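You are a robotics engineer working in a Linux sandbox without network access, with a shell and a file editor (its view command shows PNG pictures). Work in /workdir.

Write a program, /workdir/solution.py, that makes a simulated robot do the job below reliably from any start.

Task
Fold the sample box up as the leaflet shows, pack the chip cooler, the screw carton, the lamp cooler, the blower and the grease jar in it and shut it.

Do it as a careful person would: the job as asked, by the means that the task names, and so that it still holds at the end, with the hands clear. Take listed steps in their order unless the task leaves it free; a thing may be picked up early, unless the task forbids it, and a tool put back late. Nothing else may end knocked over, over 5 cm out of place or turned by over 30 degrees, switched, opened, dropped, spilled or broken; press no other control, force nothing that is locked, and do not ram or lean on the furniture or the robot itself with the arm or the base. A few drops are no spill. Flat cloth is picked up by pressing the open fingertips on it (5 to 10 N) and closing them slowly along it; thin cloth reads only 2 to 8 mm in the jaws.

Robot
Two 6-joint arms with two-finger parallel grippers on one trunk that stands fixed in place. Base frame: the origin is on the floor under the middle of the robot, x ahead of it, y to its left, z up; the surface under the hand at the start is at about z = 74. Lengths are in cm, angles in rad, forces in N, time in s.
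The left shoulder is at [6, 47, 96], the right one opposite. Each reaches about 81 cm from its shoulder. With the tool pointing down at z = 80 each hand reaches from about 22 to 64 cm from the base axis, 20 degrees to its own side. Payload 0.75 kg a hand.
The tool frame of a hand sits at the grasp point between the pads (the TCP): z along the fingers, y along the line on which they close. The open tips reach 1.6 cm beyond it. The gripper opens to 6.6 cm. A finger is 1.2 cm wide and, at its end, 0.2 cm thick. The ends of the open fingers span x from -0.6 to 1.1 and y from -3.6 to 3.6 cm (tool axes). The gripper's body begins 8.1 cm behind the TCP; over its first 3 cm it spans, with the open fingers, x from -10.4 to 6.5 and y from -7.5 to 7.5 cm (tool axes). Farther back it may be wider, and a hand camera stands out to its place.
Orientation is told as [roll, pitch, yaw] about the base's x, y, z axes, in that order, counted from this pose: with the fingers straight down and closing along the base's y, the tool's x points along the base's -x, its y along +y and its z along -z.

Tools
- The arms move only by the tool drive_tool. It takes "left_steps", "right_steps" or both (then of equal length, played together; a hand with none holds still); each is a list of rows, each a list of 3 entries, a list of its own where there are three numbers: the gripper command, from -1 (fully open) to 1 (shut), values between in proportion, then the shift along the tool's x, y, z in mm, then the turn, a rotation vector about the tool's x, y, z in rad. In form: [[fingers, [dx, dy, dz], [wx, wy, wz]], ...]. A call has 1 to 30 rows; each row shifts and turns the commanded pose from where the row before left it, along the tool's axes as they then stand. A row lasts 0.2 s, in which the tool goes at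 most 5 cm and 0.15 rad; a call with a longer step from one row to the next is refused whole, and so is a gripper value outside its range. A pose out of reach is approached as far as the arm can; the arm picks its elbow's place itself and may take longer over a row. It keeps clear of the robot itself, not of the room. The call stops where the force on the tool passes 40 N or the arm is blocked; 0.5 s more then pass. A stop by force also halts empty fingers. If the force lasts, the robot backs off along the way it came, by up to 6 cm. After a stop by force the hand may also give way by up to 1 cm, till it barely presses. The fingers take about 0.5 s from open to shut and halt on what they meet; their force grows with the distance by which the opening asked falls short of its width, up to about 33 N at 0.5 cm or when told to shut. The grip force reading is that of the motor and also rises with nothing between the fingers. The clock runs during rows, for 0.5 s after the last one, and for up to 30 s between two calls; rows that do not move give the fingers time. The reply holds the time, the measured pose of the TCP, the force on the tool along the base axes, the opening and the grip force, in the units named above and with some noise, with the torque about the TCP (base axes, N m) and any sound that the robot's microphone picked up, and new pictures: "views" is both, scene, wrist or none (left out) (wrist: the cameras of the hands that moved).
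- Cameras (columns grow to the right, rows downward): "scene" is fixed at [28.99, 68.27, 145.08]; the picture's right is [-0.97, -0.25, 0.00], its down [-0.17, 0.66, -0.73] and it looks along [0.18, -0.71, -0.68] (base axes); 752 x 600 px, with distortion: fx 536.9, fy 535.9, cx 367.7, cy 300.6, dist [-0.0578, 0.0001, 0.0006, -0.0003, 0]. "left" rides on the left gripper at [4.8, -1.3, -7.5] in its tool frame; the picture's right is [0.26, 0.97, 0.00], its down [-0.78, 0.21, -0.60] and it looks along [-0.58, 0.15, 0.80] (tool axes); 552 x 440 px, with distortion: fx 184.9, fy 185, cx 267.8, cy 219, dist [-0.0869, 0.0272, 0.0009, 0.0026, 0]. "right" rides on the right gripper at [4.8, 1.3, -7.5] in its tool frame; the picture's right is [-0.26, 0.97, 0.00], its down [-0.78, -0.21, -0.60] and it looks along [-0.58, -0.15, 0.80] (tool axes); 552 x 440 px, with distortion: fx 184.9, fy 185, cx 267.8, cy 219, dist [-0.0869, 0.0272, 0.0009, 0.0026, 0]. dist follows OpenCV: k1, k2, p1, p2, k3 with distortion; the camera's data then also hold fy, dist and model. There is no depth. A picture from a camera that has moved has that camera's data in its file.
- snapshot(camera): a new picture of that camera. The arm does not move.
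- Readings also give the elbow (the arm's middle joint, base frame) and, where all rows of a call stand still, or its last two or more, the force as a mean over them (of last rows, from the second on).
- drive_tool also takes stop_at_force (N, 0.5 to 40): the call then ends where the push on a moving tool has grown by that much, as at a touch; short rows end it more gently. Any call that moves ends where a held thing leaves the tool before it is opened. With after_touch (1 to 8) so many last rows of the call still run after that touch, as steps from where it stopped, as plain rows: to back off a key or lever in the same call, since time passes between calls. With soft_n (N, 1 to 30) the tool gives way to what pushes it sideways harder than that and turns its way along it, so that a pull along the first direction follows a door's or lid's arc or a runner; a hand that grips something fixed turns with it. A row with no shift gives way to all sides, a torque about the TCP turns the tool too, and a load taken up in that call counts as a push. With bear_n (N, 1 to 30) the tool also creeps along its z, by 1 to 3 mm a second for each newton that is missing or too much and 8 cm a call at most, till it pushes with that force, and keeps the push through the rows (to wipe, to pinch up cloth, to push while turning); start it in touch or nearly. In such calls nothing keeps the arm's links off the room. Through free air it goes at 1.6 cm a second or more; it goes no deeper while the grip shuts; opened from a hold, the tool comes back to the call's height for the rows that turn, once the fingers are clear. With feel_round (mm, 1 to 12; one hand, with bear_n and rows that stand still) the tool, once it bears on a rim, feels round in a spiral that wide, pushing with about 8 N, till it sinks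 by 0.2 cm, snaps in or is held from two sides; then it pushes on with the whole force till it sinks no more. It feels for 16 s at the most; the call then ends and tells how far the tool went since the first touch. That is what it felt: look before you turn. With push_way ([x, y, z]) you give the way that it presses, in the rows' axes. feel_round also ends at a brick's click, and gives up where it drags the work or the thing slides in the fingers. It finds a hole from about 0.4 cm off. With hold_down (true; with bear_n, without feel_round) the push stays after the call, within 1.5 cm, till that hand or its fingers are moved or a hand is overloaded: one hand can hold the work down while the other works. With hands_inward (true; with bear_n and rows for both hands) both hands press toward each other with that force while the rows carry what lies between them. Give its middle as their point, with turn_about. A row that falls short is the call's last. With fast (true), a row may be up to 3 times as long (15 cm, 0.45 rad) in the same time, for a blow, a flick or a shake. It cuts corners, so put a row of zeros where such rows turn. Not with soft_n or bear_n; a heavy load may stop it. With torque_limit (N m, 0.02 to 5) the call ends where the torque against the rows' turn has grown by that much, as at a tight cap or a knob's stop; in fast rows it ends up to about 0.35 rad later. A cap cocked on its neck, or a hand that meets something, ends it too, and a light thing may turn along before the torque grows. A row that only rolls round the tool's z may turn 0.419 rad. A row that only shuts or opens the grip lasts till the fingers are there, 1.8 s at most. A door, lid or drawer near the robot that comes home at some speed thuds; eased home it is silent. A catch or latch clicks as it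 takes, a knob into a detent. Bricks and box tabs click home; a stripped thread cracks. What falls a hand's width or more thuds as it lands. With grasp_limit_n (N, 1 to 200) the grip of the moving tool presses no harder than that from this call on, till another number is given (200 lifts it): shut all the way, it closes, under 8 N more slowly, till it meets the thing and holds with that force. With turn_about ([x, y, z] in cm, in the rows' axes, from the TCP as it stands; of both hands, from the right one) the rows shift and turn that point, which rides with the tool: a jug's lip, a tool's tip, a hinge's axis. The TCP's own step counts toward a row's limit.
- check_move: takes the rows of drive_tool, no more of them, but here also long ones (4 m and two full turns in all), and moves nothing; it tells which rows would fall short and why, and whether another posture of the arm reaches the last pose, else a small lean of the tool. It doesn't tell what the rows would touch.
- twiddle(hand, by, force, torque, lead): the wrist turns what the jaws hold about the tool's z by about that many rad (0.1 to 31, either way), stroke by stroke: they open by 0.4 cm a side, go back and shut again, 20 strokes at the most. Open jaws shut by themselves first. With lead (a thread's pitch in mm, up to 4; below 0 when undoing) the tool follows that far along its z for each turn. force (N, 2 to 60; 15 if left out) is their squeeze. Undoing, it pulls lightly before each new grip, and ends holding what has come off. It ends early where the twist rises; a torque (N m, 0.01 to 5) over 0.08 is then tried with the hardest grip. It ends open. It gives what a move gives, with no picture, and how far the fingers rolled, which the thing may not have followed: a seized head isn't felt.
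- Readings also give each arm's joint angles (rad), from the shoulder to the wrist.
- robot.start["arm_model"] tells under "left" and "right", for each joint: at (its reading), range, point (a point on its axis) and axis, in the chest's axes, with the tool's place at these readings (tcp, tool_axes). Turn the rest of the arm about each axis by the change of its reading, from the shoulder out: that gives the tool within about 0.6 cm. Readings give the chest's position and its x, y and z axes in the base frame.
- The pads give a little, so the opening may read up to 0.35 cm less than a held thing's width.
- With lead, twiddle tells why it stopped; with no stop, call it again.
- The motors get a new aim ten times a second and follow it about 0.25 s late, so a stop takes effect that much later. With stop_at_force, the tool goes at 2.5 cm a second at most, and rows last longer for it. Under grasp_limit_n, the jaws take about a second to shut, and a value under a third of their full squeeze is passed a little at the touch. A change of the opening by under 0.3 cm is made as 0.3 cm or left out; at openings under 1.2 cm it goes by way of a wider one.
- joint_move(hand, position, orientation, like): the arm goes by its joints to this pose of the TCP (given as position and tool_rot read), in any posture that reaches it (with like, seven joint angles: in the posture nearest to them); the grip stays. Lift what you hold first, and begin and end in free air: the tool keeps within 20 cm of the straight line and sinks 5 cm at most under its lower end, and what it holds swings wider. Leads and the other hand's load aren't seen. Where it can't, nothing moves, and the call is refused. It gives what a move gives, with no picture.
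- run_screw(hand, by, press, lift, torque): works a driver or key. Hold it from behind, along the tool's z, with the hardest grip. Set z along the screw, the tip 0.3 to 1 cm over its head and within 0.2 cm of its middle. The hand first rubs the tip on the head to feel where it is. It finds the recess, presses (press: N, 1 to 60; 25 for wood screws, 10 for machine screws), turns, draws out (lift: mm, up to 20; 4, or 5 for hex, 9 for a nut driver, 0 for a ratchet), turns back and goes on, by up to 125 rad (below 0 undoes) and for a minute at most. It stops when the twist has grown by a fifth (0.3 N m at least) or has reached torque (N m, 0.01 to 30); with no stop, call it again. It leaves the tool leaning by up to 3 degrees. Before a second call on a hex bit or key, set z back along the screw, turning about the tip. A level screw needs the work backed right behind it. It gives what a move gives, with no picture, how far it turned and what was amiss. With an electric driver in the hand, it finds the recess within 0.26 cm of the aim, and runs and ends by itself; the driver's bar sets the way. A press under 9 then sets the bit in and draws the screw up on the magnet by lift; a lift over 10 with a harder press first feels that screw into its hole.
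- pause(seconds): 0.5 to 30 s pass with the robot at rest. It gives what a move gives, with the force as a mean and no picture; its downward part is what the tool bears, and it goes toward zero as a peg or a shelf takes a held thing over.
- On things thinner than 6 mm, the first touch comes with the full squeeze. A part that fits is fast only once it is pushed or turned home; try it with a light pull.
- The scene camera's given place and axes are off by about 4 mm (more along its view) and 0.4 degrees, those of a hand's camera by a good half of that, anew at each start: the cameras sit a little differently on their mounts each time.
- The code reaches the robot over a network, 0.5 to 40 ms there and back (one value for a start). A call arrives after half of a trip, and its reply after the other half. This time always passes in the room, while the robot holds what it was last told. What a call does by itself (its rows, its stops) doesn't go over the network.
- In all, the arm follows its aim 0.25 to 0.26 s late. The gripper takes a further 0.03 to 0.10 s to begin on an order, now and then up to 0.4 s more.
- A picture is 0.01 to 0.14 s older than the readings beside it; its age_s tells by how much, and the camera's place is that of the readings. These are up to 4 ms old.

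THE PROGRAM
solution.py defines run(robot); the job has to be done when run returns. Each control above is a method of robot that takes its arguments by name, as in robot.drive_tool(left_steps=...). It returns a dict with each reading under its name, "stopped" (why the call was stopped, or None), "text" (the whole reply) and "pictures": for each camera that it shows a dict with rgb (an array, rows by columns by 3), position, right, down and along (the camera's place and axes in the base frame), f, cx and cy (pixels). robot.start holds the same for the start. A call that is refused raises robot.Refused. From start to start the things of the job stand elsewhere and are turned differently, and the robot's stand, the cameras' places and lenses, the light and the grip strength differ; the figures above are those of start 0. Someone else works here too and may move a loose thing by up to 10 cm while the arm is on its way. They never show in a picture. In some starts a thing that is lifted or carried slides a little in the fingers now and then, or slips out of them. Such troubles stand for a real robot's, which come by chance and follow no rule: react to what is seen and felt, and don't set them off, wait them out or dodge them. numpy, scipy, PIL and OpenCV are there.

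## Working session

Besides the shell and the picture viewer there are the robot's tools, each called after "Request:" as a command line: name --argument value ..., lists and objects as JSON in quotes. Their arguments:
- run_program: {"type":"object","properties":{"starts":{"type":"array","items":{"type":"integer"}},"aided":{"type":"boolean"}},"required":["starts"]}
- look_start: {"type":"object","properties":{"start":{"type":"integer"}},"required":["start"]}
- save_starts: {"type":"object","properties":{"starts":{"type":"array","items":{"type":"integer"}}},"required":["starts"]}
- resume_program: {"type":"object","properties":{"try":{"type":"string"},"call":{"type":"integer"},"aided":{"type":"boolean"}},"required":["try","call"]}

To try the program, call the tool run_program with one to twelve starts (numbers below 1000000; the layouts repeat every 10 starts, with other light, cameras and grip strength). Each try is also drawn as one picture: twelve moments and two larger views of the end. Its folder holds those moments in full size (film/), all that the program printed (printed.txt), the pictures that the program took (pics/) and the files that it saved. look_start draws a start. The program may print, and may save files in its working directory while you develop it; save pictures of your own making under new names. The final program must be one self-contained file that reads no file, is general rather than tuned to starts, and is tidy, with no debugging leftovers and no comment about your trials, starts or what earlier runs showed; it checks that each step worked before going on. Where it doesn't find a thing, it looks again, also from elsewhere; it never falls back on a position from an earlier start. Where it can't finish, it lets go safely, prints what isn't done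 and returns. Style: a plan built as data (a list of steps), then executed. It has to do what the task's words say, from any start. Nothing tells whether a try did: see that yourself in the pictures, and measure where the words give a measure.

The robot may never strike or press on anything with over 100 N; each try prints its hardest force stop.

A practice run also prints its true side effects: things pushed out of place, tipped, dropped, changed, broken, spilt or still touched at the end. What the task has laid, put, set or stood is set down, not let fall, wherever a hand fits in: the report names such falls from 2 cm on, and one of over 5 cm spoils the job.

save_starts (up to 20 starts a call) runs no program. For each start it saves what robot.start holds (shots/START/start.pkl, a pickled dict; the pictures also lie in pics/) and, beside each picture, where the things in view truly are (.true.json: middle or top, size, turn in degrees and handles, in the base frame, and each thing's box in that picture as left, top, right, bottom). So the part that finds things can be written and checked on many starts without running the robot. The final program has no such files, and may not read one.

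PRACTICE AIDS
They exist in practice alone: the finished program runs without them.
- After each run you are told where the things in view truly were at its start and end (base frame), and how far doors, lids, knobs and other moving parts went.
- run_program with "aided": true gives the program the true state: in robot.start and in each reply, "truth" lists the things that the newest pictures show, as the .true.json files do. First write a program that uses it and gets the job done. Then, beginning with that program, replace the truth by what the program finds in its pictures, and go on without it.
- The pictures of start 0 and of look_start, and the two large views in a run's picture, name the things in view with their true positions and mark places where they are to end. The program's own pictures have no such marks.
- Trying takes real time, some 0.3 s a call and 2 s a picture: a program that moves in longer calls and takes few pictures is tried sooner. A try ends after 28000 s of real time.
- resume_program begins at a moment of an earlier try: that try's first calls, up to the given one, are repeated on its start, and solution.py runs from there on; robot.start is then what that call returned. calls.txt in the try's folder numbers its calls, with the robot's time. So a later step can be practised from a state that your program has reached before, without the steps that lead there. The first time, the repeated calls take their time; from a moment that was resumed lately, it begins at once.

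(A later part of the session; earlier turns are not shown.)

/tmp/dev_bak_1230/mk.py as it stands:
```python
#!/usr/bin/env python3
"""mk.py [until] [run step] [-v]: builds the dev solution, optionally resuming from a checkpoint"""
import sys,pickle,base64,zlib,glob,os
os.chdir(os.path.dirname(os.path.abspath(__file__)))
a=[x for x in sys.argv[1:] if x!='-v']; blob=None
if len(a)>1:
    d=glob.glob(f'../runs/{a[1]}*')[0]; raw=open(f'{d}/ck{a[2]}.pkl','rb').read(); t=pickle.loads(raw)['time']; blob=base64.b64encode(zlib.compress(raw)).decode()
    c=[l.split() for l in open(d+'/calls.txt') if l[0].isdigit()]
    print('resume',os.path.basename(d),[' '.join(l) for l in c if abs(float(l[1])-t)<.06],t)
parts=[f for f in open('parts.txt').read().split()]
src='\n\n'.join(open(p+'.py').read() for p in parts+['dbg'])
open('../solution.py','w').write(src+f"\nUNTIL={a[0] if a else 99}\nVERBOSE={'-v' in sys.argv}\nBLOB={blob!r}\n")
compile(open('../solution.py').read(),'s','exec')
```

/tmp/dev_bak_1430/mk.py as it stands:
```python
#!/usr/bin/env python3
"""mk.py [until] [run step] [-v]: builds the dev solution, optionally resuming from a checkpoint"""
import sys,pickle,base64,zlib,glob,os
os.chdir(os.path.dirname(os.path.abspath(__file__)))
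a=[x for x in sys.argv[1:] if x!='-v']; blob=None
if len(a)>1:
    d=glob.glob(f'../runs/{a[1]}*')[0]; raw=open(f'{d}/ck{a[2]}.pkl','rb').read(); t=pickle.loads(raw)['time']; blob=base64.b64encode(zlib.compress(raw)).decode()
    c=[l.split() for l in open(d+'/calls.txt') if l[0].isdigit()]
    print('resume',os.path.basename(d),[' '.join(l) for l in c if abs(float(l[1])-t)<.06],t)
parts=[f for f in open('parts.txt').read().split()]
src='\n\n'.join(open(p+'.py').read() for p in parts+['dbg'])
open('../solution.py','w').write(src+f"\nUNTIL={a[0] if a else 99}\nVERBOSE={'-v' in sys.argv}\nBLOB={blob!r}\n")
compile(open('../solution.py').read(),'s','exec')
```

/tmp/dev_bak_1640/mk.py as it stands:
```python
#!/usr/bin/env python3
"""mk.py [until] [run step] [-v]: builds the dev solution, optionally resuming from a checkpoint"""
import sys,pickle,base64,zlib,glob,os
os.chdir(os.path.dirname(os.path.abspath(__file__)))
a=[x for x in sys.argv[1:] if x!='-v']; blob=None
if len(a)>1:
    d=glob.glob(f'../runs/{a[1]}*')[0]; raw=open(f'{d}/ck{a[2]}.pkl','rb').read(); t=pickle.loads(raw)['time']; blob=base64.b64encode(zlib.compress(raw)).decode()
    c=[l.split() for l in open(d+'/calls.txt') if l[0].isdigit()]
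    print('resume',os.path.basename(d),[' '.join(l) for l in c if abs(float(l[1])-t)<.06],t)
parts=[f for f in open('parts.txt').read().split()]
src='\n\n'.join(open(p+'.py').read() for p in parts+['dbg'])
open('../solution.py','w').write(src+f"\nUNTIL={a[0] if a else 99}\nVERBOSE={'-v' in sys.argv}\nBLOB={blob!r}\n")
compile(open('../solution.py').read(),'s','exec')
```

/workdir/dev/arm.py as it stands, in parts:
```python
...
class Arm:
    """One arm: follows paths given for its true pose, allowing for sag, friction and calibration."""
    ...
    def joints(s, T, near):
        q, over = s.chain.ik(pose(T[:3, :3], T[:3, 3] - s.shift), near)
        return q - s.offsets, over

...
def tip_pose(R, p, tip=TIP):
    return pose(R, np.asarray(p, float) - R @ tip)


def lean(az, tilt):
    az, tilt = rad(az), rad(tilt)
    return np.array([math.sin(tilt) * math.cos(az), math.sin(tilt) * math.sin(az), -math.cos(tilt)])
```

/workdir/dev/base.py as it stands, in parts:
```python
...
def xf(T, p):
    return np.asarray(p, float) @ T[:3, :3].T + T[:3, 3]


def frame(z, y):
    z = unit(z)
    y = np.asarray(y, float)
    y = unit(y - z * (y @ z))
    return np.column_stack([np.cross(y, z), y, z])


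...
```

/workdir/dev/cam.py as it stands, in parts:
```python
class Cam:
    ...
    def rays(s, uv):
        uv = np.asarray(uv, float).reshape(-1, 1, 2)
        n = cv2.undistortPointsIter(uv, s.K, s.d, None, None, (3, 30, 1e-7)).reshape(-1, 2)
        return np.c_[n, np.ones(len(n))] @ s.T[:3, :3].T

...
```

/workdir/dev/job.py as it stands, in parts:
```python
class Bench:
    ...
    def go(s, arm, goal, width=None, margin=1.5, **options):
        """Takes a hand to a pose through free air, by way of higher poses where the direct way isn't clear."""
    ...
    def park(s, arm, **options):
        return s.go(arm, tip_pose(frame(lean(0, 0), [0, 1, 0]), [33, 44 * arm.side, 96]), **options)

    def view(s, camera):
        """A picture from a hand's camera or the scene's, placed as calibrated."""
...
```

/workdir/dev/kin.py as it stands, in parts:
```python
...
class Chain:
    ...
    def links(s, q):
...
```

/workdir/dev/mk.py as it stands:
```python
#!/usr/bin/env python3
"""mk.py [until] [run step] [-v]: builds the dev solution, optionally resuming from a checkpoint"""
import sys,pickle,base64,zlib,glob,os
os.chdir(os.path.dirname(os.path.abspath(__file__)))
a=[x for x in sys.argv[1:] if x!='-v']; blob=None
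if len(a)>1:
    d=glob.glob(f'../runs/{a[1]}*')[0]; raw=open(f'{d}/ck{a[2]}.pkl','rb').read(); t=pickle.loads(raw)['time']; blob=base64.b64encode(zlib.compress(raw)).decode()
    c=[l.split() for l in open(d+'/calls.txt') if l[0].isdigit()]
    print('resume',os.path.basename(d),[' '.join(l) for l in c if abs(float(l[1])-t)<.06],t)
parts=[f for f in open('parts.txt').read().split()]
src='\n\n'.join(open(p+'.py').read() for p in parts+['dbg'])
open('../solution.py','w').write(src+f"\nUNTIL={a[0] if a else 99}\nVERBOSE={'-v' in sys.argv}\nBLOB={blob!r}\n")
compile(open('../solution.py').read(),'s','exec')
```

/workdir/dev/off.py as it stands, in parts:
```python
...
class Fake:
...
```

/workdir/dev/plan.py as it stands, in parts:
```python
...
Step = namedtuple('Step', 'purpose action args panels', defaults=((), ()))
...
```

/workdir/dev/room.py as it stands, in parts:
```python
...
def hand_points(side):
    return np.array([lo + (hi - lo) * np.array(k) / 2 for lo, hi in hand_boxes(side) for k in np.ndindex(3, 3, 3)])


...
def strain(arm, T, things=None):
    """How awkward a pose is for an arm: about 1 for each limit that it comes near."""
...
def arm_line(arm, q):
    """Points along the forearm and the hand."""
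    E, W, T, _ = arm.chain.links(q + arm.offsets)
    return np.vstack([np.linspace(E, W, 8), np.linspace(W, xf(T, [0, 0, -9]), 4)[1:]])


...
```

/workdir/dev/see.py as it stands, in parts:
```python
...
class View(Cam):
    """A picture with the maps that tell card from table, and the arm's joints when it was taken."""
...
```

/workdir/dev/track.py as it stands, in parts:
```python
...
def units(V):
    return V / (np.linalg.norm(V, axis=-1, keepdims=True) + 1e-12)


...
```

Request:
run_program --starts '[41,139,140,109,142,115,122,106,127,118]' --aided true

```text
start 41: the program ran to its end; ended at 923 s after 497 calls; force stops 0; side effects: none; picture: runs/119_start41/film.png
truly, at the start (base frame, cm): sample box middle [42.0, 3.9, 74.1], turned 13.0 degrees; chip cooler middle [36.5, -21.9, 75.2], turned -65.0 degrees; sample box inside top [42.0, 4.0, 74.3], turned 13.0 degrees; screw carton middle [42.6, -34.2, 75.1], turned -107.0 degrees; lamp cooler middle [46.3, -25.4, 75.2], turned -98.0 degrees; blower middle [60.3, -19.6, 75.0], turned -125.0 degrees; grease jar middle [57.0, -35.9, 75.4], turned -105.0 degrees; sample box left side middle [29.6, 1.0, 74.1], turned to 0.0 degrees (shut 90.0, open 0.0); sample box left front ear middle [32.1, -9.9, 74.1], turned to -0.0 degrees (shut 90.0, open 0.0); sample box front wall middle [44.5, -7.1, 74.1], turned to -0.0 degrees (shut 90.0, open 0.0); sample box wall top middle [45.2, -9.9, 74.1], turned to -0.0 degrees (shut 90.0, open 0.0); sample box left back ear middle [27.1, 11.9, 74.1], turned to 0.0 degrees (shut 90.0, open 0.0); sample box back wall middle [39.5, 14.8, 74.1], turned to -0.0 degrees (shut 90.0, open 0.0); sample box inner wall middle [45.8, -12.6, 74.1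], turned to -0.0 degrees (shut 90.0, open 0.0); sample box right side middle [54.4, 6.7, 74.1], turned to 0.0 degrees (shut 90.0, open 0.0); sample box right front ear middle [56.9, -4.2, 74.1], turned to -0.0 degrees (shut 90.0, open 0.0)
truly, at the end (base frame, cm): sample box middle [41.5, -2.1, 74.1], turned 0.0 degrees; sample box inside top [41.5, -1.9, 74.3], turned 0.0 degrees; sample box wall top middle [41.6, -10.5, 79.3], turned to 80.8 degrees (shut 90.0, open 0.0); sample box front wall middle [41.6, -10.8, 76.7], turned to 89.5 degrees (shut 90.0, open 0.0); sample box inner wall middle [41.6, -10.1, 76.9], turned to 98.3 degrees (shut 90.0, open 0.0); sample box back wall middle [41.5, 6.7, 76.7], turned to 87.6 degrees (shut 90.0, open 0.0)
truly, parts that move: sample box left side turns from 90 (shut) to 0 (open) degrees: 0 at the start, 0 to 141 on the way, 89.5 at the end; sample box left front ear turns from 90 (shut) to 0 (open) degrees: -0 at the start, -10.4 to 166.6 on the way, 89.6 at the end; sample box front wall turns from 90 (shut) to 0 (open) degrees: -0 at the start, -0 to 90.6 on the way, 89.5 at the end; sample box wall top turns from 90 (shut) to 0 (open) degrees: -0 at the start, -0 to 82.4 on the way, 80.8 at the end; sample box left back ear turns from 90 (shut) to 0 (open) degrees: 0 at the start, -10.6 to 165.4 on the way, 89.4 at the end; sample box back wall turns from 90 (shut) to 0 (open) degrees: -0 at the start, -1.7 to 90.5 on the way, 87.6 at the end; sample box inner wall turns from 90 (shut) to 0 (open) degrees: -0 at the start, -0 to 125 on the way, 98.3 at the end; sample box right side turns from 90 (shut) to 0 (open) degrees: 0 at the start, 0 to 142.5 on the way, 91.3 at the end

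start 139: the program ran to its end; ended at 974 s after 530 calls; force stops 0; side effects: none; picture: runs/119_start139/film.png
truly, at the start (base frame, cm): sample box middle [42.6, 2.2, 74.1], turned -15.0 degrees; chip cooler middle [37.8, -20.7, 75.2], turned -95.0 degrees; sample box inside top [42.7, 2.4, 74.3], turned -15.0 degrees; screw carton middle [33.6, -32.4, 75.1], turned -96.0 degrees; lamp cooler middle [48.7, -23.3, 75.2], turned -96.0 degrees; blower middle [58.6, -18.1, 75.0], turned -102.0 degrees; grease jar middle [48.9, -35.5, 75.4], turned -87.0 degrees; sample box left front ear middle [27.4, -5.3, 74.1], turned to -0.0 degrees (shut 90.0, open 0.0); sample box left side middle [30.3, 5.5, 74.1], turned to 0.0 degrees (shut 90.0, open 0.0); sample box front wall middle [39.7, -8.6, 74.1], turned to -0.0 degrees (shut 90.0, open 0.0); sample box wall top middle [38.9, -11.4, 74.1], turned to -0.0 degrees (shut 90.0, open 0.0); sample box inner wall middle [38.2, -14.2, 74.1], turned to -0.0 degrees (shut 90.0, open 0.0); sample box left back ear middle [33.3, 16.3, 74.1], turned to 0.0 degrees (shut 90.0, open 0.0); sample box back wall middle [45.6, 13.0, 74.1], turned to -0.0 degrees (shut 90.0, open 0.0); sample box right front ear middle [52.0, -12.0, 74.1], turned to -0.0 degrees (shut 90.0, open 0.0); sample box right side middle [54.9, -1.1, 74.1], turned to 0.0 degrees (shut 90.0, open 0.0)
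truly, at the end (base frame, cm): sample box middle [41.0, -1.7, 74.1], turned 1.0 degrees; sample box inside top [41.0, -1.5, 74.3], turned 1.0 degrees; sample box wall top middle [41.2, -10.0, 79.3], turned to 83.8 degrees (shut 90.0, open 0.0); sample box front wall middle [41.2, -10.4, 76.7], turned to 89.5 degrees (shut 90.0, open 0.0); sample box inner wall middle [41.2, -9.6, 76.8], turned to 95.4 degrees (shut 90.0, open 0.0); sample box back wall middle [40.8, 7.0, 76.7], turned to 89.8 degrees (shut 90.0, open 0.0)
truly, parts that move: sample box left front ear turns from 90 (shut) to 0 (open) degrees: -0 at the start, -7 to 167.7 on the way, 89.6 at the end; sample box left side turns from 90 (shut) to 0 (open) degrees: 0 at the start, 0 to 139.4 on the way, 89.7 at the end; sample box front wall turns from 90 (shut) to 0 (open) degrees: -0 at the start, -0 to 90.6 on the way, 89.5 at the end; sample box wall top turns from 90 (shut) to 0 (open) degrees: -0 at the start, -0 to 85.4 on the way, 83.8 at the end; sample box inner wall turns from 90 (shut) to 0 (open) degrees: -0 at the start, -0 to 124.4 on the way, 95.4 at the end; sample box left back ear turns from 90 (shut) to 0 (open) degrees: 0 at the start, -7.2 to 168.5 on the way, 90.5 at the end; sample box back wall turns from 90 (shut) to 0 (open) degrees: -0 at the start, -1.6 to 90.5 on the way, 89.8 at the end; sample box right front ear turns from 90 (shut) to 0 (open) degrees: -0 at the start, -11.2 to 168.4 on the way, 89.6 at the end

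start 140: the program ran to its end; ended at 931 s after 491 calls; force stops 0; side effects: none; picture: runs/119_start140/film.png
truly, at the start (base frame, cm): sample box middle [41.3, 3.5, 74.1], turned 4.0 degrees; chip cooler middle [34.8, -24.4, 75.2], turned -83.0 degrees; sample box inside top [41.3, 3.7, 74.3], turned 4.0 degrees; screw carton middle [39.9, -33.1, 75.1], turned -101.0 degrees; lamp cooler middle [47.6, -24.3, 75.2], turned -84.0 degrees; blower middle [55.8, -20.5, 75.0], turned -103.0 degrees; grease jar middle [53.2, -37.1, 75.4], turned -64.0 degrees; sample box left side middle [28.6, 2.6, 74.1], turned to 0.0 degrees (shut 90.0, open 0.0); sample box left front ear middle [29.4, -8.6, 74.1], turned to -0.0 degrees (shut 90.0, open 0.0); sample box left back ear middle [27.9, 13.8, 74.1], turned to 0.0 degrees (shut 90.0, open 0.0); sample box front wall middle [42.1, -7.7, 74.1], turned to -0.0 degrees (shut 90.0, open 0.0); sample box wall top middle [42.3, -10.6, 74.1], turned to -0.0 degrees (shut 90.0, open 0.0); sample box back wall middle [40.6, 14.7, 74.1], turned to -0.0 degrees (shut 90.0, open 0.0); sample box inner wall middle [42.5, -13.4, 74.1], turned to -0.0 degrees (shut 90.0, open 0.0); sample box left lid wing middle [28.2, 24.9, 74.1], turned to 0.0 degrees (shut 90.0, open 0.0); sample box right side middle [54.0, 4.4, 74.1], turned to 0.0 degrees (shut 90.0, open 0.0)
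truly, at the end (base frame, cm): sample box middle [41.7, -2.0, 74.1], turned 1.0 degrees; sample box inside top [41.7, -1.8, 74.3], turned 1.0 degrees; sample box wall top middle [41.8, -10.4, 79.3], turned to 82.3 degrees (shut 90.0, open 0.0); sample box front wall middle [41.8, -10.7, 76.7], turned to 89.5 degrees (shut 90.0, open 0.0); sample box inner wall middle [41.8, -10.0, 76.8], turned to 96.8 degrees (shut 90.0, open 0.0); sample box back wall middle [41.6, 6.6, 76.7], turned to 90.0 degrees (shut 90.0, open 0.0)
truly, parts that move: sample box left side turns from 90 (shut) to 0 (open) degrees: 0 at the start, 0 to 140.4 on the way, 89.5 at the end; sample box left front ear turns from 90 (shut) to 0 (open) degrees: -0 at the start, -9 to 166.1 on the way, 89.6 at the end; sample box left back ear turns from 90 (shut) to 0 (open) degrees: 0 at the start, -9.2 to 165.9 on the way, 89.6 at the end; sample box front wall turns from 90 (shut) to 0 (open) degrees: -0 at the start, -0 to 90.6 on the way, 89.5 at the end; sample box wall top turns from 90 (shut) to 0 (open) degrees: -0 at the start, -0 to 83.7 on the way, 82.3 at the end; sample box back wall turns from 90 (shut) to 0 (open) degrees: -0 at the start, -1.7 to 90.5 on the way, 90 at the end; sample box inner wall turns from 90 (shut) to 0 (open) degrees: -0 at the start, -0 to 124.8 on the way, 96.8 at the end; sample box left lid wing turns from 90 (shut) to 0 (open) degrees: 0 at the start, 0 to 159.9 on the way, 95.2 at the end

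start 109: the program ran to its end; ended at 962 s after 525 calls; force stops 0; side effects: none; picture: runs/119_start109/film.png
truly, at the start (base frame, cm): sample box middle [42.6, 2.2, 74.1], turned -15.0 degrees; chip cooler middle [37.8, -20.7, 75.2], turned -95.0 degrees; sample box inside top [42.7, 2.4, 74.3], turned -15.0 degrees; screw carton middle [33.6, -32.4, 75.1], turned -96.0 degrees; lamp cooler middle [48.7, -23.3, 75.2], turned -96.0 degrees; blower middle [58.6, -18.1, 75.0], turned -102.0 degrees; grease jar middle [48.9, -35.5, 75.4], turned -87.0 degrees; sample box left side middle [30.3, 5.5, 74.1], turned to 0.0 degrees (shut 90.0, open 0.0); sample box left front ear middle [27.4, -5.3, 74.1], turned to -0.0 degrees (shut 90.0, open 0.0); sample box left back ear middle [33.3, 16.3, 74.1], turned to 0.0 degrees (shut 90.0, open 0.0); sample box front wall middle [39.7, -8.6, 74.1], turned to -0.0 degrees (shut 90.0, open 0.0); sample box wall top middle [38.9, -11.4, 74.1], turned to -0.0 degrees (shut 90.0, open 0.0); sample box inner wall middle [38.2, -14.2, 74.1], turned to -0.0 degrees (shut 90.0, open 0.0); sample box back wall middle [45.6, 13.0, 74.1], turned to -0.0 degrees (shut 90.0, open 0.0); sample box right front ear middle [52.0, -12.0, 74.1], turned to -0.0 degrees (shut 90.0, open 0.0); sample box left lid wing middle [37.2, 26.7, 74.1], turned to 0.0 degrees (shut 90.0, open 0.0)
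truly, at the end (base frame, cm): sample box middle [40.7, -1.9, 74.1], turned 2.0 degrees; sample box inside top [40.7, -1.8, 74.3], turned 2.0 degrees; sample box wall top middle [40.9, -10.3, 79.3], turned to 77.9 degrees (shut 90.0, open 0.0); sample box front wall middle [40.9, -10.6, 76.7], turned to 89.6 degrees (shut 90.0, open 0.0); sample box inner wall middle [40.9, -9.9, 76.9], turned to 101.1 degrees (shut 90.0, open 0.0); sample box back wall middle [40.5, 6.7, 76.7], turned to 89.7 degrees (shut 90.0, open 0.0)
truly, parts that move: sample box left side turns from 90 (shut) to 0 (open) degrees: 0 at the start, 0 to 140.1 on the way, 89.8 at the end; sample box left front ear turns from 90 (shut) to 0 (open) degrees: -0 at the start, -8.5 to 166.5 on the way, 89.6 at the end; sample box left back ear turns from 90 (shut) to 0 (open) degrees: 0 at the start, -8.7 to 168.1 on the way, 90 at the end; sample box front wall turns from 90 (shut) to 0 (open) degrees: -0 at the start, -0 to 90.6 on the way, 89.6 at the end; sample box wall top turns from 90 (shut) to 0 (open) degrees: -0 at the start, -0 to 79.4 on the way, 77.9 at the end; sample box inner wall turns from 90 (shut) to 0 (open) degrees: -0 at the start, -0 to 125.1 on the way, 101.1 at the end; sample box back wall turns from 90 (shut) to 0 (open) degrees: -0 at the start, -1.6 to 90.5 on the way, 89.7 at the end; sample box right front ear turns from 90 (shut) to 0 (open) degrees: -0 at the start, -14 to 168.3 on the way, 89.6 at the end

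start 142: the program ran to its end; ended at 943 s after 510 calls; force stops 0; side effects: none; picture: runs/119_start142/film.png
truly, at the start (base frame, cm): sample box middle [45.5, 3.9, 74.1], turned 0.0 degrees; chip cooler middle [34.9, -27.6, 75.2], turned -71.0 degrees; sample box inside top [45.5, 4.0, 74.3], turned 0.0 degrees; screw carton middle [46.1, -31.2, 75.1], turned -122.0 degrees; lamp cooler middle [48.9, -22.2, 75.2], turned -76.0 degrees; blower middle [59.6, -18.5, 75.0], turned -126.0 degrees; grease jar middle [57.7, -33.8, 75.4], turned -109.0 degrees; sample box left side middle [32.8, 3.9, 74.1], turned to 0.0 degrees (shut 90.0, open 0.0); sample box left front ear middle [32.8, -7.4, 74.1], turned to -0.0 degrees (shut 90.0, open 0.0); sample box left back ear middle [32.9, 15.1, 74.1], turned to 0.0 degrees (shut 90.0, open 0.0); sample box front wall middle [45.5, -7.4, 74.1], turned to -0.0 degrees (shut 90.0, open 0.0); sample box back wall middle [45.6, 15.1, 74.1], turned to -0.0 degrees (shut 90.0, open 0.0); sample box wall top middle [45.5, -10.3, 74.1], turned to -0.0 degrees (shut 90.0, open 0.0); sample box inner wall middle [45.5, -13.1, 74.1], turned to -0.0 degrees (shut 90.0, open 0.0); sample box right side middle [58.2, 3.8, 74.1], turned to 0.0 degrees (shut 90.0, open 0.0); sample box left lid wing middle [33.9, 26.1, 74.1], turned to 0.0 degrees (shut 90.0, open 0.0)
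truly, at the end (base frame, cm): sample box middle [40.9, -1.9, 74.1], turned 0.0 degrees; sample box inside top [40.9, -1.8, 74.3], turned 0.0 degrees; sample box wall top middle [40.9, -10.3, 79.3], turned to 81.0 degrees (shut 90.0, open 0.0); sample box front wall middle [40.9, -10.6, 76.7], turned to 89.5 degrees (shut 90.0, open 0.0); sample box inner wall middle [40.9, -9.9, 76.8], turned to 98.1 degrees (shut 90.0, open 0.0); sample box back wall middle [40.9, 6.8, 76.7], turned to 88.2 degrees (shut 90.0, open 0.0)
truly, parts that move: sample box left side turns from 90 (shut) to 0 (open) degrees: 0 at the start, 0 to 140.5 on the way, 89.6 at the end; sample box left front ear turns from 90 (shut) to 0 (open) degrees: -0 at the start, -9.2 to 166.5 on the way, 89.6 at the end; sample box left back ear turns from 90 (shut) to 0 (open) degrees: 0 at the start, -9.4 to 164.7 on the way, 89.5 at the end; sample box front wall turns from 90 (shut) to 0 (open) degrees: -0 at the start, -0 to 90.6 on the way, 89.5 at the end; sample box back wall turns from 90 (shut) to 0 (open) degrees: -0 at the start, -1.7 to 89.4 on the way, 88.2 at the end; sample box wall top turns from 90 (shut) to 0 (open) degrees: -0 at the start, -0 to 82.4 on the way, 81 at the end; sample box inner wall turns from 90 (shut) to 0 (open) degrees: -0 at the start, -0 to 124.7 on the way, 98.1 at the end; sample box right side turns from 90 (shut) to 0 (open) degrees: 0 at the start, 0 to 142.4 on the way, 89.6 at the end

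start 115: the program ran to its end; ended at 945 s after 522 calls; force stops 0; side effects: none; picture: runs/119_start115/film.png
truly, at the start (base frame, cm): sample box middle [44.3, 5.5, 74.1], turned -1.0 degrees; chip cooler middle [40.8, -25.3, 75.2], turned -91.0 degrees; sample box inside top [44.3, 5.7, 74.3], turned -1.0 degrees; screw carton middle [49.3, -33.8, 75.1], turned -88.0 degrees; lamp cooler middle [49.5, -19.9, 75.2], turned -71.0 degrees; blower middle [60.0, -19.5, 75.0], turned -92.0 degrees; grease jar middle [48.3, -26.9, 75.4], turned -87.0 degrees; sample box inner wall middle [44.1, -11.5, 74.1], turned to -0.0 degrees (shut 90.0, open 0.0); sample box left side middle [31.6, 5.6, 74.1], turned to 0.0 degrees (shut 90.0, open 0.0); sample box left back ear middle [31.8, 16.8, 74.1], turned to 0.0 degrees (shut 90.0, open 0.0); sample box wall top middle [44.2, -8.6, 74.1], turned to -0.0 degrees (shut 90.0, open 0.0); sample box back wall middle [44.5, 16.7, 74.1], turned to -0.0 degrees (shut 90.0, open 0.0); sample box left front ear middle [31.5, -5.6, 74.1], turned to -0.0 degrees (shut 90.0, open 0.0); sample box front wall middle [44.2, -5.7, 74.1], turned to -0.0 degrees (shut 90.0, open 0.0); sample box left lid wing middle [32.9, 27.9, 74.1], turned to 0.0 degrees (shut 90.0, open 0.0); sample box lid middle [44.6, 27.4, 74.1], turned to 0.0 degrees (shut 90.0, open 0.0)
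truly, at the end (base frame, cm): sample box middle [40.7, -2.4, 74.1], turned 0.0 degrees; sample box inside top [40.7, -2.2, 74.3], turned 0.0 degrees; sample box wall top middle [40.7, -10.7, 79.3], turned to 81.3 degrees (shut 90.0, open 0.0); sample box front wall middle [40.7, -11.1, 76.7], turned to 89.5 degrees (shut 90.0, open 0.0); sample box inner wall middle [40.7, -10.4, 76.8], turned to 97.8 degrees (shut 90.0, open 0.0); sample box back wall middle [40.7, 6.3, 76.7], turned to 89.4 degrees (shut 90.0, open 0.0)
truly, parts that move: sample box inner wall turns from 90 (shut) to 0 (open) degrees: -0 at the start, -0 to 125.8 on the way, 97.8 at the end; sample box left side turns from 90 (shut) to 0 (open) degrees: 0 at the start, 0 to 140.6 on the way, 89.5 at the end; sample box left back ear turns from 90 (shut) to 0 (open) degrees: 0 at the start, -9.7 to 166.7 on the way, 90.1 at the end; sample box wall top turns from 90 (shut) to 0 (open) degrees: -0 at the start, -0 to 83.1 on the way, 81.3 at the end; sample box back wall turns from 90 (shut) to 0 (open) degrees: -0 at the start, -1.2 to 90.5 on the way, 89.4 at the end; sample box left front ear turns from 90 (shut) to 0 (open) degrees: -0 at the start, -9.5 to 91.2 on the way, 89.6 at the end; sample box front wall turns from 90 (shut) to 0 (open) degrees: -0 at the start, -0 to 90.6 on the way, 89.5 at the end; sample box left lid wing turns from 90 (shut) to 0 (open) degrees: 0 at the start, 0 to 156.3 on the way, 90.8 at the end

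start 122: the program ran to its end; ended at 943 s after 507 calls; force stops 0; side effects: none; picture: runs/119_start122/film.png
truly, at the start (base frame, cm): sample box middle [45.5, 3.9, 74.1], turned 0.0 degrees; chip cooler middle [34.9, -27.6, 75.2], turned -71.0 degrees; sample box inside top [45.5, 4.0, 74.3], turned 0.0 degrees; screw carton middle [46.1, -31.2, 75.1], turned -122.0 degrees; lamp cooler middle [48.9, -22.2, 75.2], turned -76.0 degrees; blower middle [59.6, -18.5, 75.0], turned -126.0 degrees; grease jar middle [57.7, -33.8, 75.4], turned -109.0 degrees; sample box left side middle [32.8, 3.9, 74.1], turned to 0.0 degrees (shut 90.0, open 0.0); sample box left front ear middle [32.8, -7.4, 74.1], turned to -0.0 degrees (shut 90.0, open 0.0); sample box inner wall middle [45.5, -13.1, 74.1], turned to -0.0 degrees (shut 90.0, open 0.0); sample box left back ear middle [32.9, 15.1, 74.1], turned to 0.0 degrees (shut 90.0, open 0.0); sample box wall top middle [45.5, -10.3, 74.1], turned to -0.0 degrees (shut 90.0, open 0.0); sample box front wall middle [45.5, -7.4, 74.1], turned to -0.0 degrees (shut 90.0, open 0.0); sample box back wall middle [45.6, 15.1, 74.1], turned to -0.0 degrees (shut 90.0, open 0.0); sample box left lid wing middle [33.9, 26.1, 74.1], turned to 0.0 degrees (shut 90.0, open 0.0); sample box right front ear middle [58.2, -7.4, 74.1], turned to -0.0 degrees (shut 90.0, open 0.0)
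truly, at the end (base frame, cm): sample box middle [41.0, -2.1, 74.1], turned 1.0 degrees; sample box inside top [41.0, -2.0, 74.3], turned 1.0 degrees; sample box wall top middle [41.1, -10.5, 79.3], turned to 80.9 degrees (shut 90.0, open 0.0); sample box front wall middle [41.1, -10.8, 76.7], turned to 89.5 degrees (shut 90.0, open 0.0); sample box inner wall middle [41.1, -10.1, 76.9], turned to 98.2 degrees (shut 90.0, open 0.0); sample box back wall middle [40.9, 6.5, 76.7], turned to 89.9 degrees (shut 90.0, open 0.0)
truly, parts that move: sample box left side turns from 90 (shut) to 0 (open) degrees: 0 at the start, 0 to 139.4 on the way, 89.5 at the end; sample box left front ear turns from 90 (shut) to 0 (open) degrees: -0 at the start, -6.9 to 90.9 on the way, 89.6 at the end; sample box inner wall turns from 90 (shut) to 0 (open) degrees: -0 at the start, -0 to 126.3 on the way, 98.2 at the end; sample box left back ear turns from 90 (shut) to 0 (open) degrees: 0 at the start, -7.1 to 167.2 on the way, 89.5 at the end; sample box wall top turns from 90 (shut) to 0 (open) degrees: -0 at the start, -0 to 82.7 on the way, 80.9 at the end; sample box front wall turns from 90 (shut) to 0 (open) degrees: -0 at the start, -0 to 90.6 on the way, 89.5 at the end; sample box back wall turns from 90 (shut) to 0 (open) degrees: -0 at the start, -1.6 to 90.5 on the way, 89.9 at the end; sample box left lid wing turns from 90 (shut) to 0 (open) degrees: 0 at the start, -0.2 to 160.4 on the way, 91.7 at the end

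start 106: the program ran to its end; ended at 957 s after 515 calls; force stops 0; side effects: none; picture: runs/119_start106/film.png
truly, at the start (base frame, cm): sample box middle [46.0, 6.7, 74.1], turned -11.0 degrees; chip cooler middle [38.1, -25.0, 75.2], turned -96.0 degrees; sample box inside top [46.1, 6.9, 74.3], turned -11.0 degrees; screw carton middle [50.5, -34.7, 75.1], turned -117.0 degrees; lamp cooler middle [48.2, -24.3, 75.2], turned -84.0 degrees; blower middle [61.3, -17.0, 75.0], turned -97.0 degrees; grease jar middle [57.6, -36.2, 75.4], turned -120.0 degrees; sample box left side middle [33.6, 9.2, 74.1], turned to 0.0 degrees (shut 90.0, open 0.0); sample box left front ear middle [31.4, -1.8, 74.1], turned to -0.0 degrees (shut 90.0, open 0.0); sample box left back ear middle [35.8, 20.2, 74.1], turned to 0.0 degrees (shut 90.0, open 0.0); sample box front wall middle [43.8, -4.3, 74.1], turned to -0.0 degrees (shut 90.0, open 0.0); sample box wall top middle [43.3, -7.1, 74.1], turned to -0.0 degrees (shut 90.0, open 0.0); sample box back wall middle [48.3, 17.7, 74.1], turned to -0.0 degrees (shut 90.0, open 0.0); sample box inner wall middle [42.7, -9.9, 74.1], turned to -0.0 degrees (shut 90.0, open 0.0); sample box right side middle [58.5, 4.2, 74.1], turned to 0.0 degrees (shut 90.0, open 0.0); sample box left lid wing middle [39.0, 30.8, 74.1], turned to 0.0 degrees (shut 90.0, open 0.0)
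truly, at the end (base frame, cm): sample box middle [41.1, -2.0, 74.1], turned 1.0 degrees; sample box inside top [41.1, -1.8, 74.3], turned 1.0 degrees; sample box wall top middle [41.2, -10.3, 79.3], turned to 81.4 degrees (shut 90.0, open 0.0); sample box front wall middle [41.2, -10.6, 76.7], turned to 89.5 degrees (shut 90.0, open 0.0); sample box inner wall middle [41.2, -9.9, 76.8], turned to 97.7 degrees (shut 90.0, open 0.0); sample box back wall middle [40.9, 6.7, 76.7], turned to 89.8 degrees (shut 90.0, open 0.0)
truly, parts that move: sample box left side turns from 90 (shut) to 0 (open) degrees: 0 at the start, 0 to 140.7 on the way, 89.9 at the end; sample box left front ear turns from 90 (shut) to 0 (open) degrees: -0 at the start, -9.7 to 167 on the way, 89.6 at the end; sample box left back ear turns from 90 (shut) to 0 (open) degrees: 0 at the start, -10 to 166.2 on the way, 90 at the end; sample box front wall turns from 90 (shut) to 0 (open) degrees: -0 at the start, -0 to 90.6 on the way, 89.5 at the end; sample box wall top turns from 90 (shut) to 0 (open) degrees: -0 at the start, -0 to 83 on the way, 81.4 at the end; sample box back wall turns from 90 (shut) to 0 (open) degrees: -0 at the start, -1.8 to 90.5 on the way, 89.8 at the end; sample box inner wall turns from 90 (shut) to 0 (open) degrees: -0 at the start, -0 to 124.6 on the way, 97.7 at the end; sample box right side turns from 90 (shut) to 0 (open) degrees: 0 at the start, 0 to 141.9 on the way, 89.5 at the end

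start 127: the program ran to its end; ended at 929 s after 505 calls; force stops 0; side effects: none; picture: runs/119_start127/film.png
truly, at the start (base frame, cm): sample box middle [47.7, 5.3, 74.1], turned -3.0 degrees; chip cooler middle [38.0, -20.7, 75.2], turned -107.0 degrees; sample box inside top [47.7, 5.5, 74.3], turned -3.0 degrees; screw carton middle [40.5, -32.7, 75.1], turned -101.0 degrees; lamp cooler middle [49.4, -21.7, 75.2], turned -74.0 degrees; blower middle [57.9, -20.9, 75.0], turned -125.0 degrees; grease jar middle [64.0, -30.4, 75.4], turned -112.0 degrees; sample box left side middle [35.0, 6.0, 74.1], turned to 0.0 degrees (shut 90.0, open 0.0); sample box left front ear middle [34.4, -5.2, 74.1], turned to -0.0 degrees (shut 90.0, open 0.0); sample box left back ear middle [35.6, 17.2, 74.1], turned to 0.0 degrees (shut 90.0, open 0.0); sample box front wall middle [47.1, -5.9, 74.1], turned to -0.0 degrees (shut 90.0, open 0.0); sample box back wall middle [48.3, 16.5, 74.1], turned to -0.0 degrees (shut 90.0, open 0.0); sample box wall top middle [46.9, -8.8, 74.1], turned to -0.0 degrees (shut 90.0, open 0.0); sample box inner wall middle [46.8, -11.6, 74.1], turned to -0.0 degrees (shut 90.0, open 0.0); sample box left lid wing middle [37.3, 28.2, 74.1], turned to 0.0 degrees (shut 90.0, open 0.0); sample box right side middle [60.4, 4.6, 74.1], turned to 0.0 degrees (shut 90.0, open 0.0)
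truly, at the end (base frame, cm): sample box middle [41.1, -1.9, 74.1], turned 0.0 degrees; sample box inside top [41.1, -1.8, 74.3], turned 0.0 degrees; sample box wall top middle [41.1, -10.3, 79.3], turned to 84.2 degrees (shut 90.0, open 0.0); sample box front wall middle [41.1, -10.6, 76.7], turned to 89.5 degrees (shut 90.0, open 0.0); sample box inner wall middle [41.1, -9.9, 76.8], turned to 95.0 degrees (shut 90.0, open 0.0); sample box back wall middle [41.0, 6.8, 76.7], turned to 89.5 degrees (shut 90.0, open 0.0)
truly, parts that move: sample box left side turns from 90 (shut) to 0 (open) degrees: 0 at the start, 0 to 140.1 on the way, 89.5 at the end; sample box left front ear turns from 90 (shut) to 0 (open) degrees: -0 at the start, -8.3 to 165.5 on the way, 89.6 at the end; sample box left back ear turns from 90 (shut) to 0 (open) degrees: 0 at the start, -8.6 to 165.6 on the way, 89.6 at the end; sample box front wall turns from 90 (shut) to 0 (open) degrees: -0 at the start, -0 to 90.6 on the way, 89.5 at the end; sample box back wall turns from 90 (shut) to 0 (open) degrees: -0 at the start, -1.7 to 90.5 on the way, 89.5 at the end; sample box wall top turns from 90 (shut) to 0 (open) degrees: -0 at the start, -0 to 85.6 on the way, 84.2 at the end; sample box inner wall turns from 90 (shut) to 0 (open) degrees: -0 at the start, -0 to 124.8 on the way, 95 at the end; sample box left lid wing turns from 90 (shut) to 0 (open) degrees: 0 at the start, 0 to 156.8 on the way, 92.6 at the end

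start 118: the program ran to its end; ended at 932 s after 501 calls; force stops 0; side effects: none; picture: runs/119_start118/film.png
truly, at the start (base frame, cm): sample box middle [43.1, 4.1, 74.1], turned -23.0 degrees; chip cooler middle [35.2, -19.4, 75.2], turned -79.0 degrees; sample box inside top [43.1, 4.2, 74.3], turned -23.0 degrees; screw carton middle [37.5, -32.5, 75.1], turned -84.0 degrees; lamp cooler middle [45.8, -23.9, 75.2], turned -129.0 degrees; blower middle [62.5, -19.5, 75.0], turned -63.0 degrees; grease jar middle [51.0, -33.5, 75.4], turned -76.0 degrees; sample box left front ear middle [27.0, -1.3, 74.1], turned to -0.0 degrees (shut 90.0, open 0.0); sample box left side middle [31.4, 9.0, 74.1], turned to 0.0 degrees (shut 90.0, open 0.0); sample box front wall middle [38.7, -6.3, 74.1], turned to -0.0 degrees (shut 90.0, open 0.0); sample box wall top middle [37.6, -8.9, 74.1], turned to -0.0 degrees (shut 90.0, open 0.0); sample box inner wall middle [36.5, -11.5, 74.1], turned to -0.0 degrees (shut 90.0, open 0.0); sample box left back ear middle [35.7, 19.3, 74.1], turned to 0.0 degrees (shut 90.0, open 0.0); sample box right front ear middle [50.4, -11.2, 74.1], turned to -0.0 degrees (shut 90.0, open 0.0); sample box back wall middle [47.5, 14.4, 74.1], turned to -0.0 degrees (shut 90.0, open 0.0); sample box right side middle [54.8, -0.9, 74.1], turned to 0.0 degrees (shut 90.0, open 0.0)
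truly, at the end (base frame, cm): sample box middle [41.0, -1.9, 74.1], turned 1.0 degrees; sample box inside top [41.0, -1.7, 74.3], turned 1.0 degrees; sample box wall top middle [41.1, -10.3, 79.3], turned to 83.2 degrees (shut 90.0, open 0.0); sample box front wall middle [41.1, -10.6, 76.7], turned to 89.5 degrees (shut 90.0, open 0.0); sample box inner wall middle [41.1, -9.9, 76.8], turned to 96.0 degrees (shut 90.0, open 0.0); sample box back wall middle [40.8, 6.7, 76.7], turned to 90.0 degrees (shut 90.0, open 0.0)
truly, parts that move: sample box left front ear turns from 90 (shut) to 0 (open) degrees: -0 at the start, -9.8 to 166.6 on the way, 89.6 at the end; sample box left side turns from 90 (shut) to 0 (open) degrees: 0 at the start, 0 to 140.8 on the way, 89.5 at the end; sample box front wall turns from 90 (shut) to 0 (open) degrees: -0 at the start, -0 to 90.6 on the way, 89.5 at the end; sample box wall top turns from 90 (shut) to 0 (open) degrees: -0 at the start, -0 to 84.6 on the way, 83.2 at the end; sample box inner wall turns from 90 (shut) to 0 (open) degrees: -0 at the start, -0 to 124.5 on the way, 96 at the end; sample box left back ear turns from 90 (shut) to 0 (open) degrees: 0 at the start, -10 to 166.9 on the way, 89.6 at the end; sample box right front ear turns from 90 (shut) to 0 (open) degrees: -0 at the start, -12.1 to 165.4 on the way, 89.6 at the end; sample box back wall turns from 90 (shut) to 0 (open) degrees: -0 at the start, -1.1 to 90.5 on the way, 90 at the end
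```

```bash
cd /workdir/dev; ./sm 116
```

```text
(no output)
```

```bash
cd /workdir/dev; ./sm 119; cp -r /workdir/dev /tmp/dev_bak_1710
```

```text
start106 2:79 16:37 | K90 L92 nW94 fW94 T88 in 5 
start109 2:92 18:28> | K90 L93 nW96 fW93 T88 in 5 
start115 2:87 16:39 | K89 L93 nW91 fW87 T87 in 5 
start118 2:81 | K90 L92 nW95 fW94 T88 in 5 
start122 2:81 16:35 | K90 L92 nW92 fW94 T88 in 5 
start127 2:80 16:36 | K90 L93 nW93 fW92 T87 in 5 
start139 2:87 18:45~ | K90 L93 nW96 fW94 T88 in 5 
start140 16:36 | K90 L92 nW95 fW93 T88 in 5 
start142 2:79 16:35 19:26> | K88 L94 nW95 fW93 T86 in 5 
start41 16:37 | K88 L94 nW94 fW90 T86 in 5 
```

View /workdir/runs/119_start41/film.png

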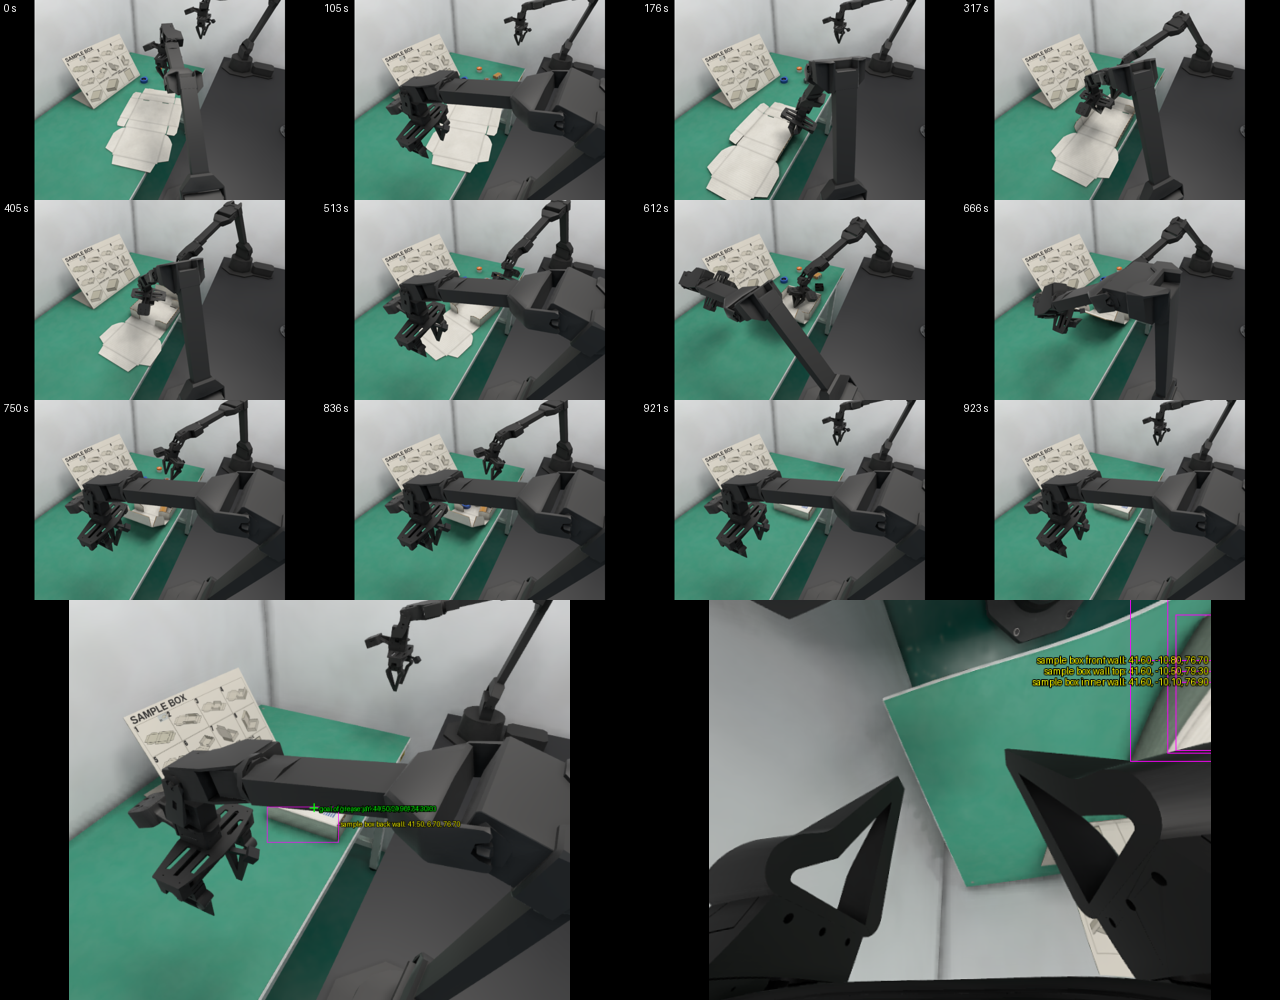

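```bash
cd /workdir/dev; cat > /tmp/pk.py <<'E'
import sys; sys.path.insert(0,'/workdir/dev')
from off import *
st=Fake(0).start; arm=Arm(st,'left'); v=View(st['pictures']['scene'],1.0)
X,Y=np.meshgrid(np.arange(29,66,3),np.arange(-42,42,3)); G=np.c_[X.ravel(),Y.ravel(),0*X.ravel()+76]
for p in [(33,44,96),(30,56,96),(27,62,96),(27,66,96),(24,68,96),(20,70,96),(30,66,96),(34,66,96)]:
    az=math.degrees(math.atan2(p[1]-47,p[0]-6)); T=tip_pose(frame(lean(0,0),lean(az+90,90)),p); q=arm.joints(T,None)[0]; E,W,_,_=arm.chain.links(q)
    L=np.vstack([np.linspace(arm.chain.S,E,12),arm_line(arm,q),xf(T,hand_points(1))]); rays=units(G-v.T[:3,3]); D=L-v.T[:3,3]
    d=np.linalg.norm(D[None]-(rays@D.T)[:,:,None]*rays[:,None],axis=2); hid=(d[:,:24].min(1)<4.5)|(d[:,24:].min(1)<2)
    print(p,round(az),'hidden %.2f'%hid.mean(),'strain %.1f'%strain(arm,T),np.round(E),np.round(W),np.round(q,2))
E
python3 /tmp/pk.py
```

```text
(33, 44, 96) -6 hidden 0.47 strain 0.0 [  5.  47. 127.] [ 33.  44. 118.] [-0.11 -0.23  2.11  0.    1.27 -0.  ]
(30, 56, 96) 21 hidden 0.12 strain 0.0 [  4.  46. 126.] [ 30.  56. 118.] [ 0.36 -0.28  2.15  0.    1.27  0.  ]
(27, 62, 96) 36 hidden 0.00 strain 0.0 [  4.  46. 126.] [ 27.  62. 118.] [ 0.62 -0.28  2.15  0.    1.27  0.  ]
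(27, 66, 96) 42 hidden 0.00 strain 0.0 [  6.  47. 127.] [ 27.  66. 118.] [ 0.74 -0.19  2.07  0.    1.27 -0.  ]
(24, 68, 96) 49 hidden 0.00 strain 0.0 [  6.  47. 127.] [ 24.  68. 118.] [ 0.86 -0.21  2.09  0.    1.27 -0.  ]
(20, 70, 96) 59 hidden 0.00 strain 0.0 [  5.  46. 127.] [ 20.  70. 118.] [ 1.02 -0.24  2.11  0.    1.27  0.  ]
(30, 66, 96) 38 hidden 0.00 strain 0.0 [  8.  48. 126.] [ 30.  66. 118.] [ 0.67 -0.12  1.99  0.    1.27 -0.  ]
(34, 66, 96) 34 hidden 0.01 strain 0.0 [ 11.  50. 126.] [ 34.  66. 118.] [ 0.6  -0.02  1.88  0.    1.28  0.  ]
```

```bash
cd /workdir/dev; cat > exp.py <<'E'
def peek(s):
    s.park(s.right)
    s.go(s.left, tip_pose(frame(lean(60, 50), lean(150, 90)), [35, 48, 100]), rest=2); s.view('left')
    s.go(s.left, tip_pose(frame(lean(0, 0), lean(126, 90)), [27, 62, 96]), rest=2); s.view('left'); s.view('scene')
PLAN=[Step('x',peek)]
E
echo "$(cat parts.main) exp" > parts.txt; ./mk.py 1; cp parts.main parts.txt
```

```text
(no output)
```

Request:
run_program --starts '[6]' --aided true

```text
start 6: the program ran to its end; ended at 12 s after 8 calls; force stops 0; side effects: none; picture: runs/120_start6/film.png
truly, at the start (base frame, cm): sample box middle [46.0, 6.7, 74.1], turned -11.0 degrees; chip cooler middle [38.1, -25.0, 75.2], turned -96.0 degrees; sample box inside top [46.1, 6.9, 74.3], turned -11.0 degrees; screw carton middle [50.5, -34.7, 75.1], turned -117.0 degrees; lamp cooler middle [48.2, -24.3, 75.2], turned -84.0 degrees; blower middle [61.3, -17.0, 75.0], turned -97.0 degrees; grease jar middle [57.6, -36.2, 75.4], turned -120.0 degrees; sample box left side middle [33.6, 9.2, 74.1], turned to 0.0 degrees (shut 90.0, open 0.0); sample box left front ear middle [31.4, -1.8, 74.1], turned to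 -0.0 degrees (shut 90.0, open 0.0); sample box front wall middle [43.8, -4.3, 74.1], turned to -0.0 degrees (shut 90.0, open 0.0); sample box wall top middle [43.3, -7.1, 74.1], turned to -0.0 degrees (shut 90.0, open 0.0); sample box inner wall middle [42.7, -9.9, 74.1], turned to -0.0 degrees (shut 90.0, open 0.0); sample box left back ear middle [35.8, 20.2, 74.1], turned to 0.0 degrees (shut 90.0, open 0.0); sample box back wall middle [48.3, 17.7, 74.1], turned to -0.0 degrees (shut 90.0, open 0.0); sample box right side middle [58.5, 4.2, 74.1], turned to 0.0 degrees (shut 90.0, open 0.0); sample box right front ear middle [56.3, -6.8, 74.1], turned to -0.0 degrees (shut 90.0, open 0.0)
truly, at the end (base frame, cm): sample box middle [46.0, 6.7, 74.1], turned -11.0 degrees; chip cooler middle [38.1, -25.0, 75.2], turned -96.0 degrees; sample box inside top [46.1, 6.9, 74.3], turned -11.0 degrees; screw carton middle [50.5, -34.7, 75.1], turned -117.0 degrees; lamp cooler middle [48.2, -24.3, 75.2], turned -84.0 degrees; blower middle [61.3, -17.0, 75.0], turned -97.0 degrees; grease jar middle [57.6, -36.2, 75.4], turned -120.0 degrees; sample box left lid wing middle [39.0, 30.8, 74.1], turned to 0.0 degrees (shut 90.0, open 0.0); sample box lid flap middle [52.4, 38.3, 74.1], turned to 0.0 degrees (shut 90.0, open 0.0); sample box inner wall middle [42.7, -9.9, 74.1], turned to -0.0 degrees (shut 90.0, open 0.0); sample box wall top middle [43.3, -7.1, 74.1], turned to -0.0 degrees (shut 90.0, open 0.0)
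truly, parts that move: sample box left side turns from 90 (shut) to 0 (open) degrees: 0 at the start, 0 to 0 on the way, 0 at the end; sample box left front ear turns from 90 (shut) to 0 (open) degrees: -0 at the start, -0 to -0 on the way, -0 at the end; sample box front wall turns from 90 (shut) to 0 (open) degrees: -0 at the start, -0 to -0 on the way, -0 at the end; sample box wall top turns from 90 (shut) to 0 (open) degrees: -0 at the start, -0 to -0 on the way, -0 at the end; sample box inner wall turns from 90 (shut) to 0 (open) degrees: -0 at the start, -0 to -0 on the way, -0 at the end; sample box left back ear turns from 90 (shut) to 0 (open) degrees: 0 at the start, 0 to 0 on the way, 0 at the end; sample box back wall turns from 90 (shut) to 0 (open) degrees: -0 at the start, -0 to -0 on the way, -0 at the end; sample box right side turns from 90 (shut) to 0 (open) degrees: 0 at the start, 0 to 0 on the way, 0 at the end
```

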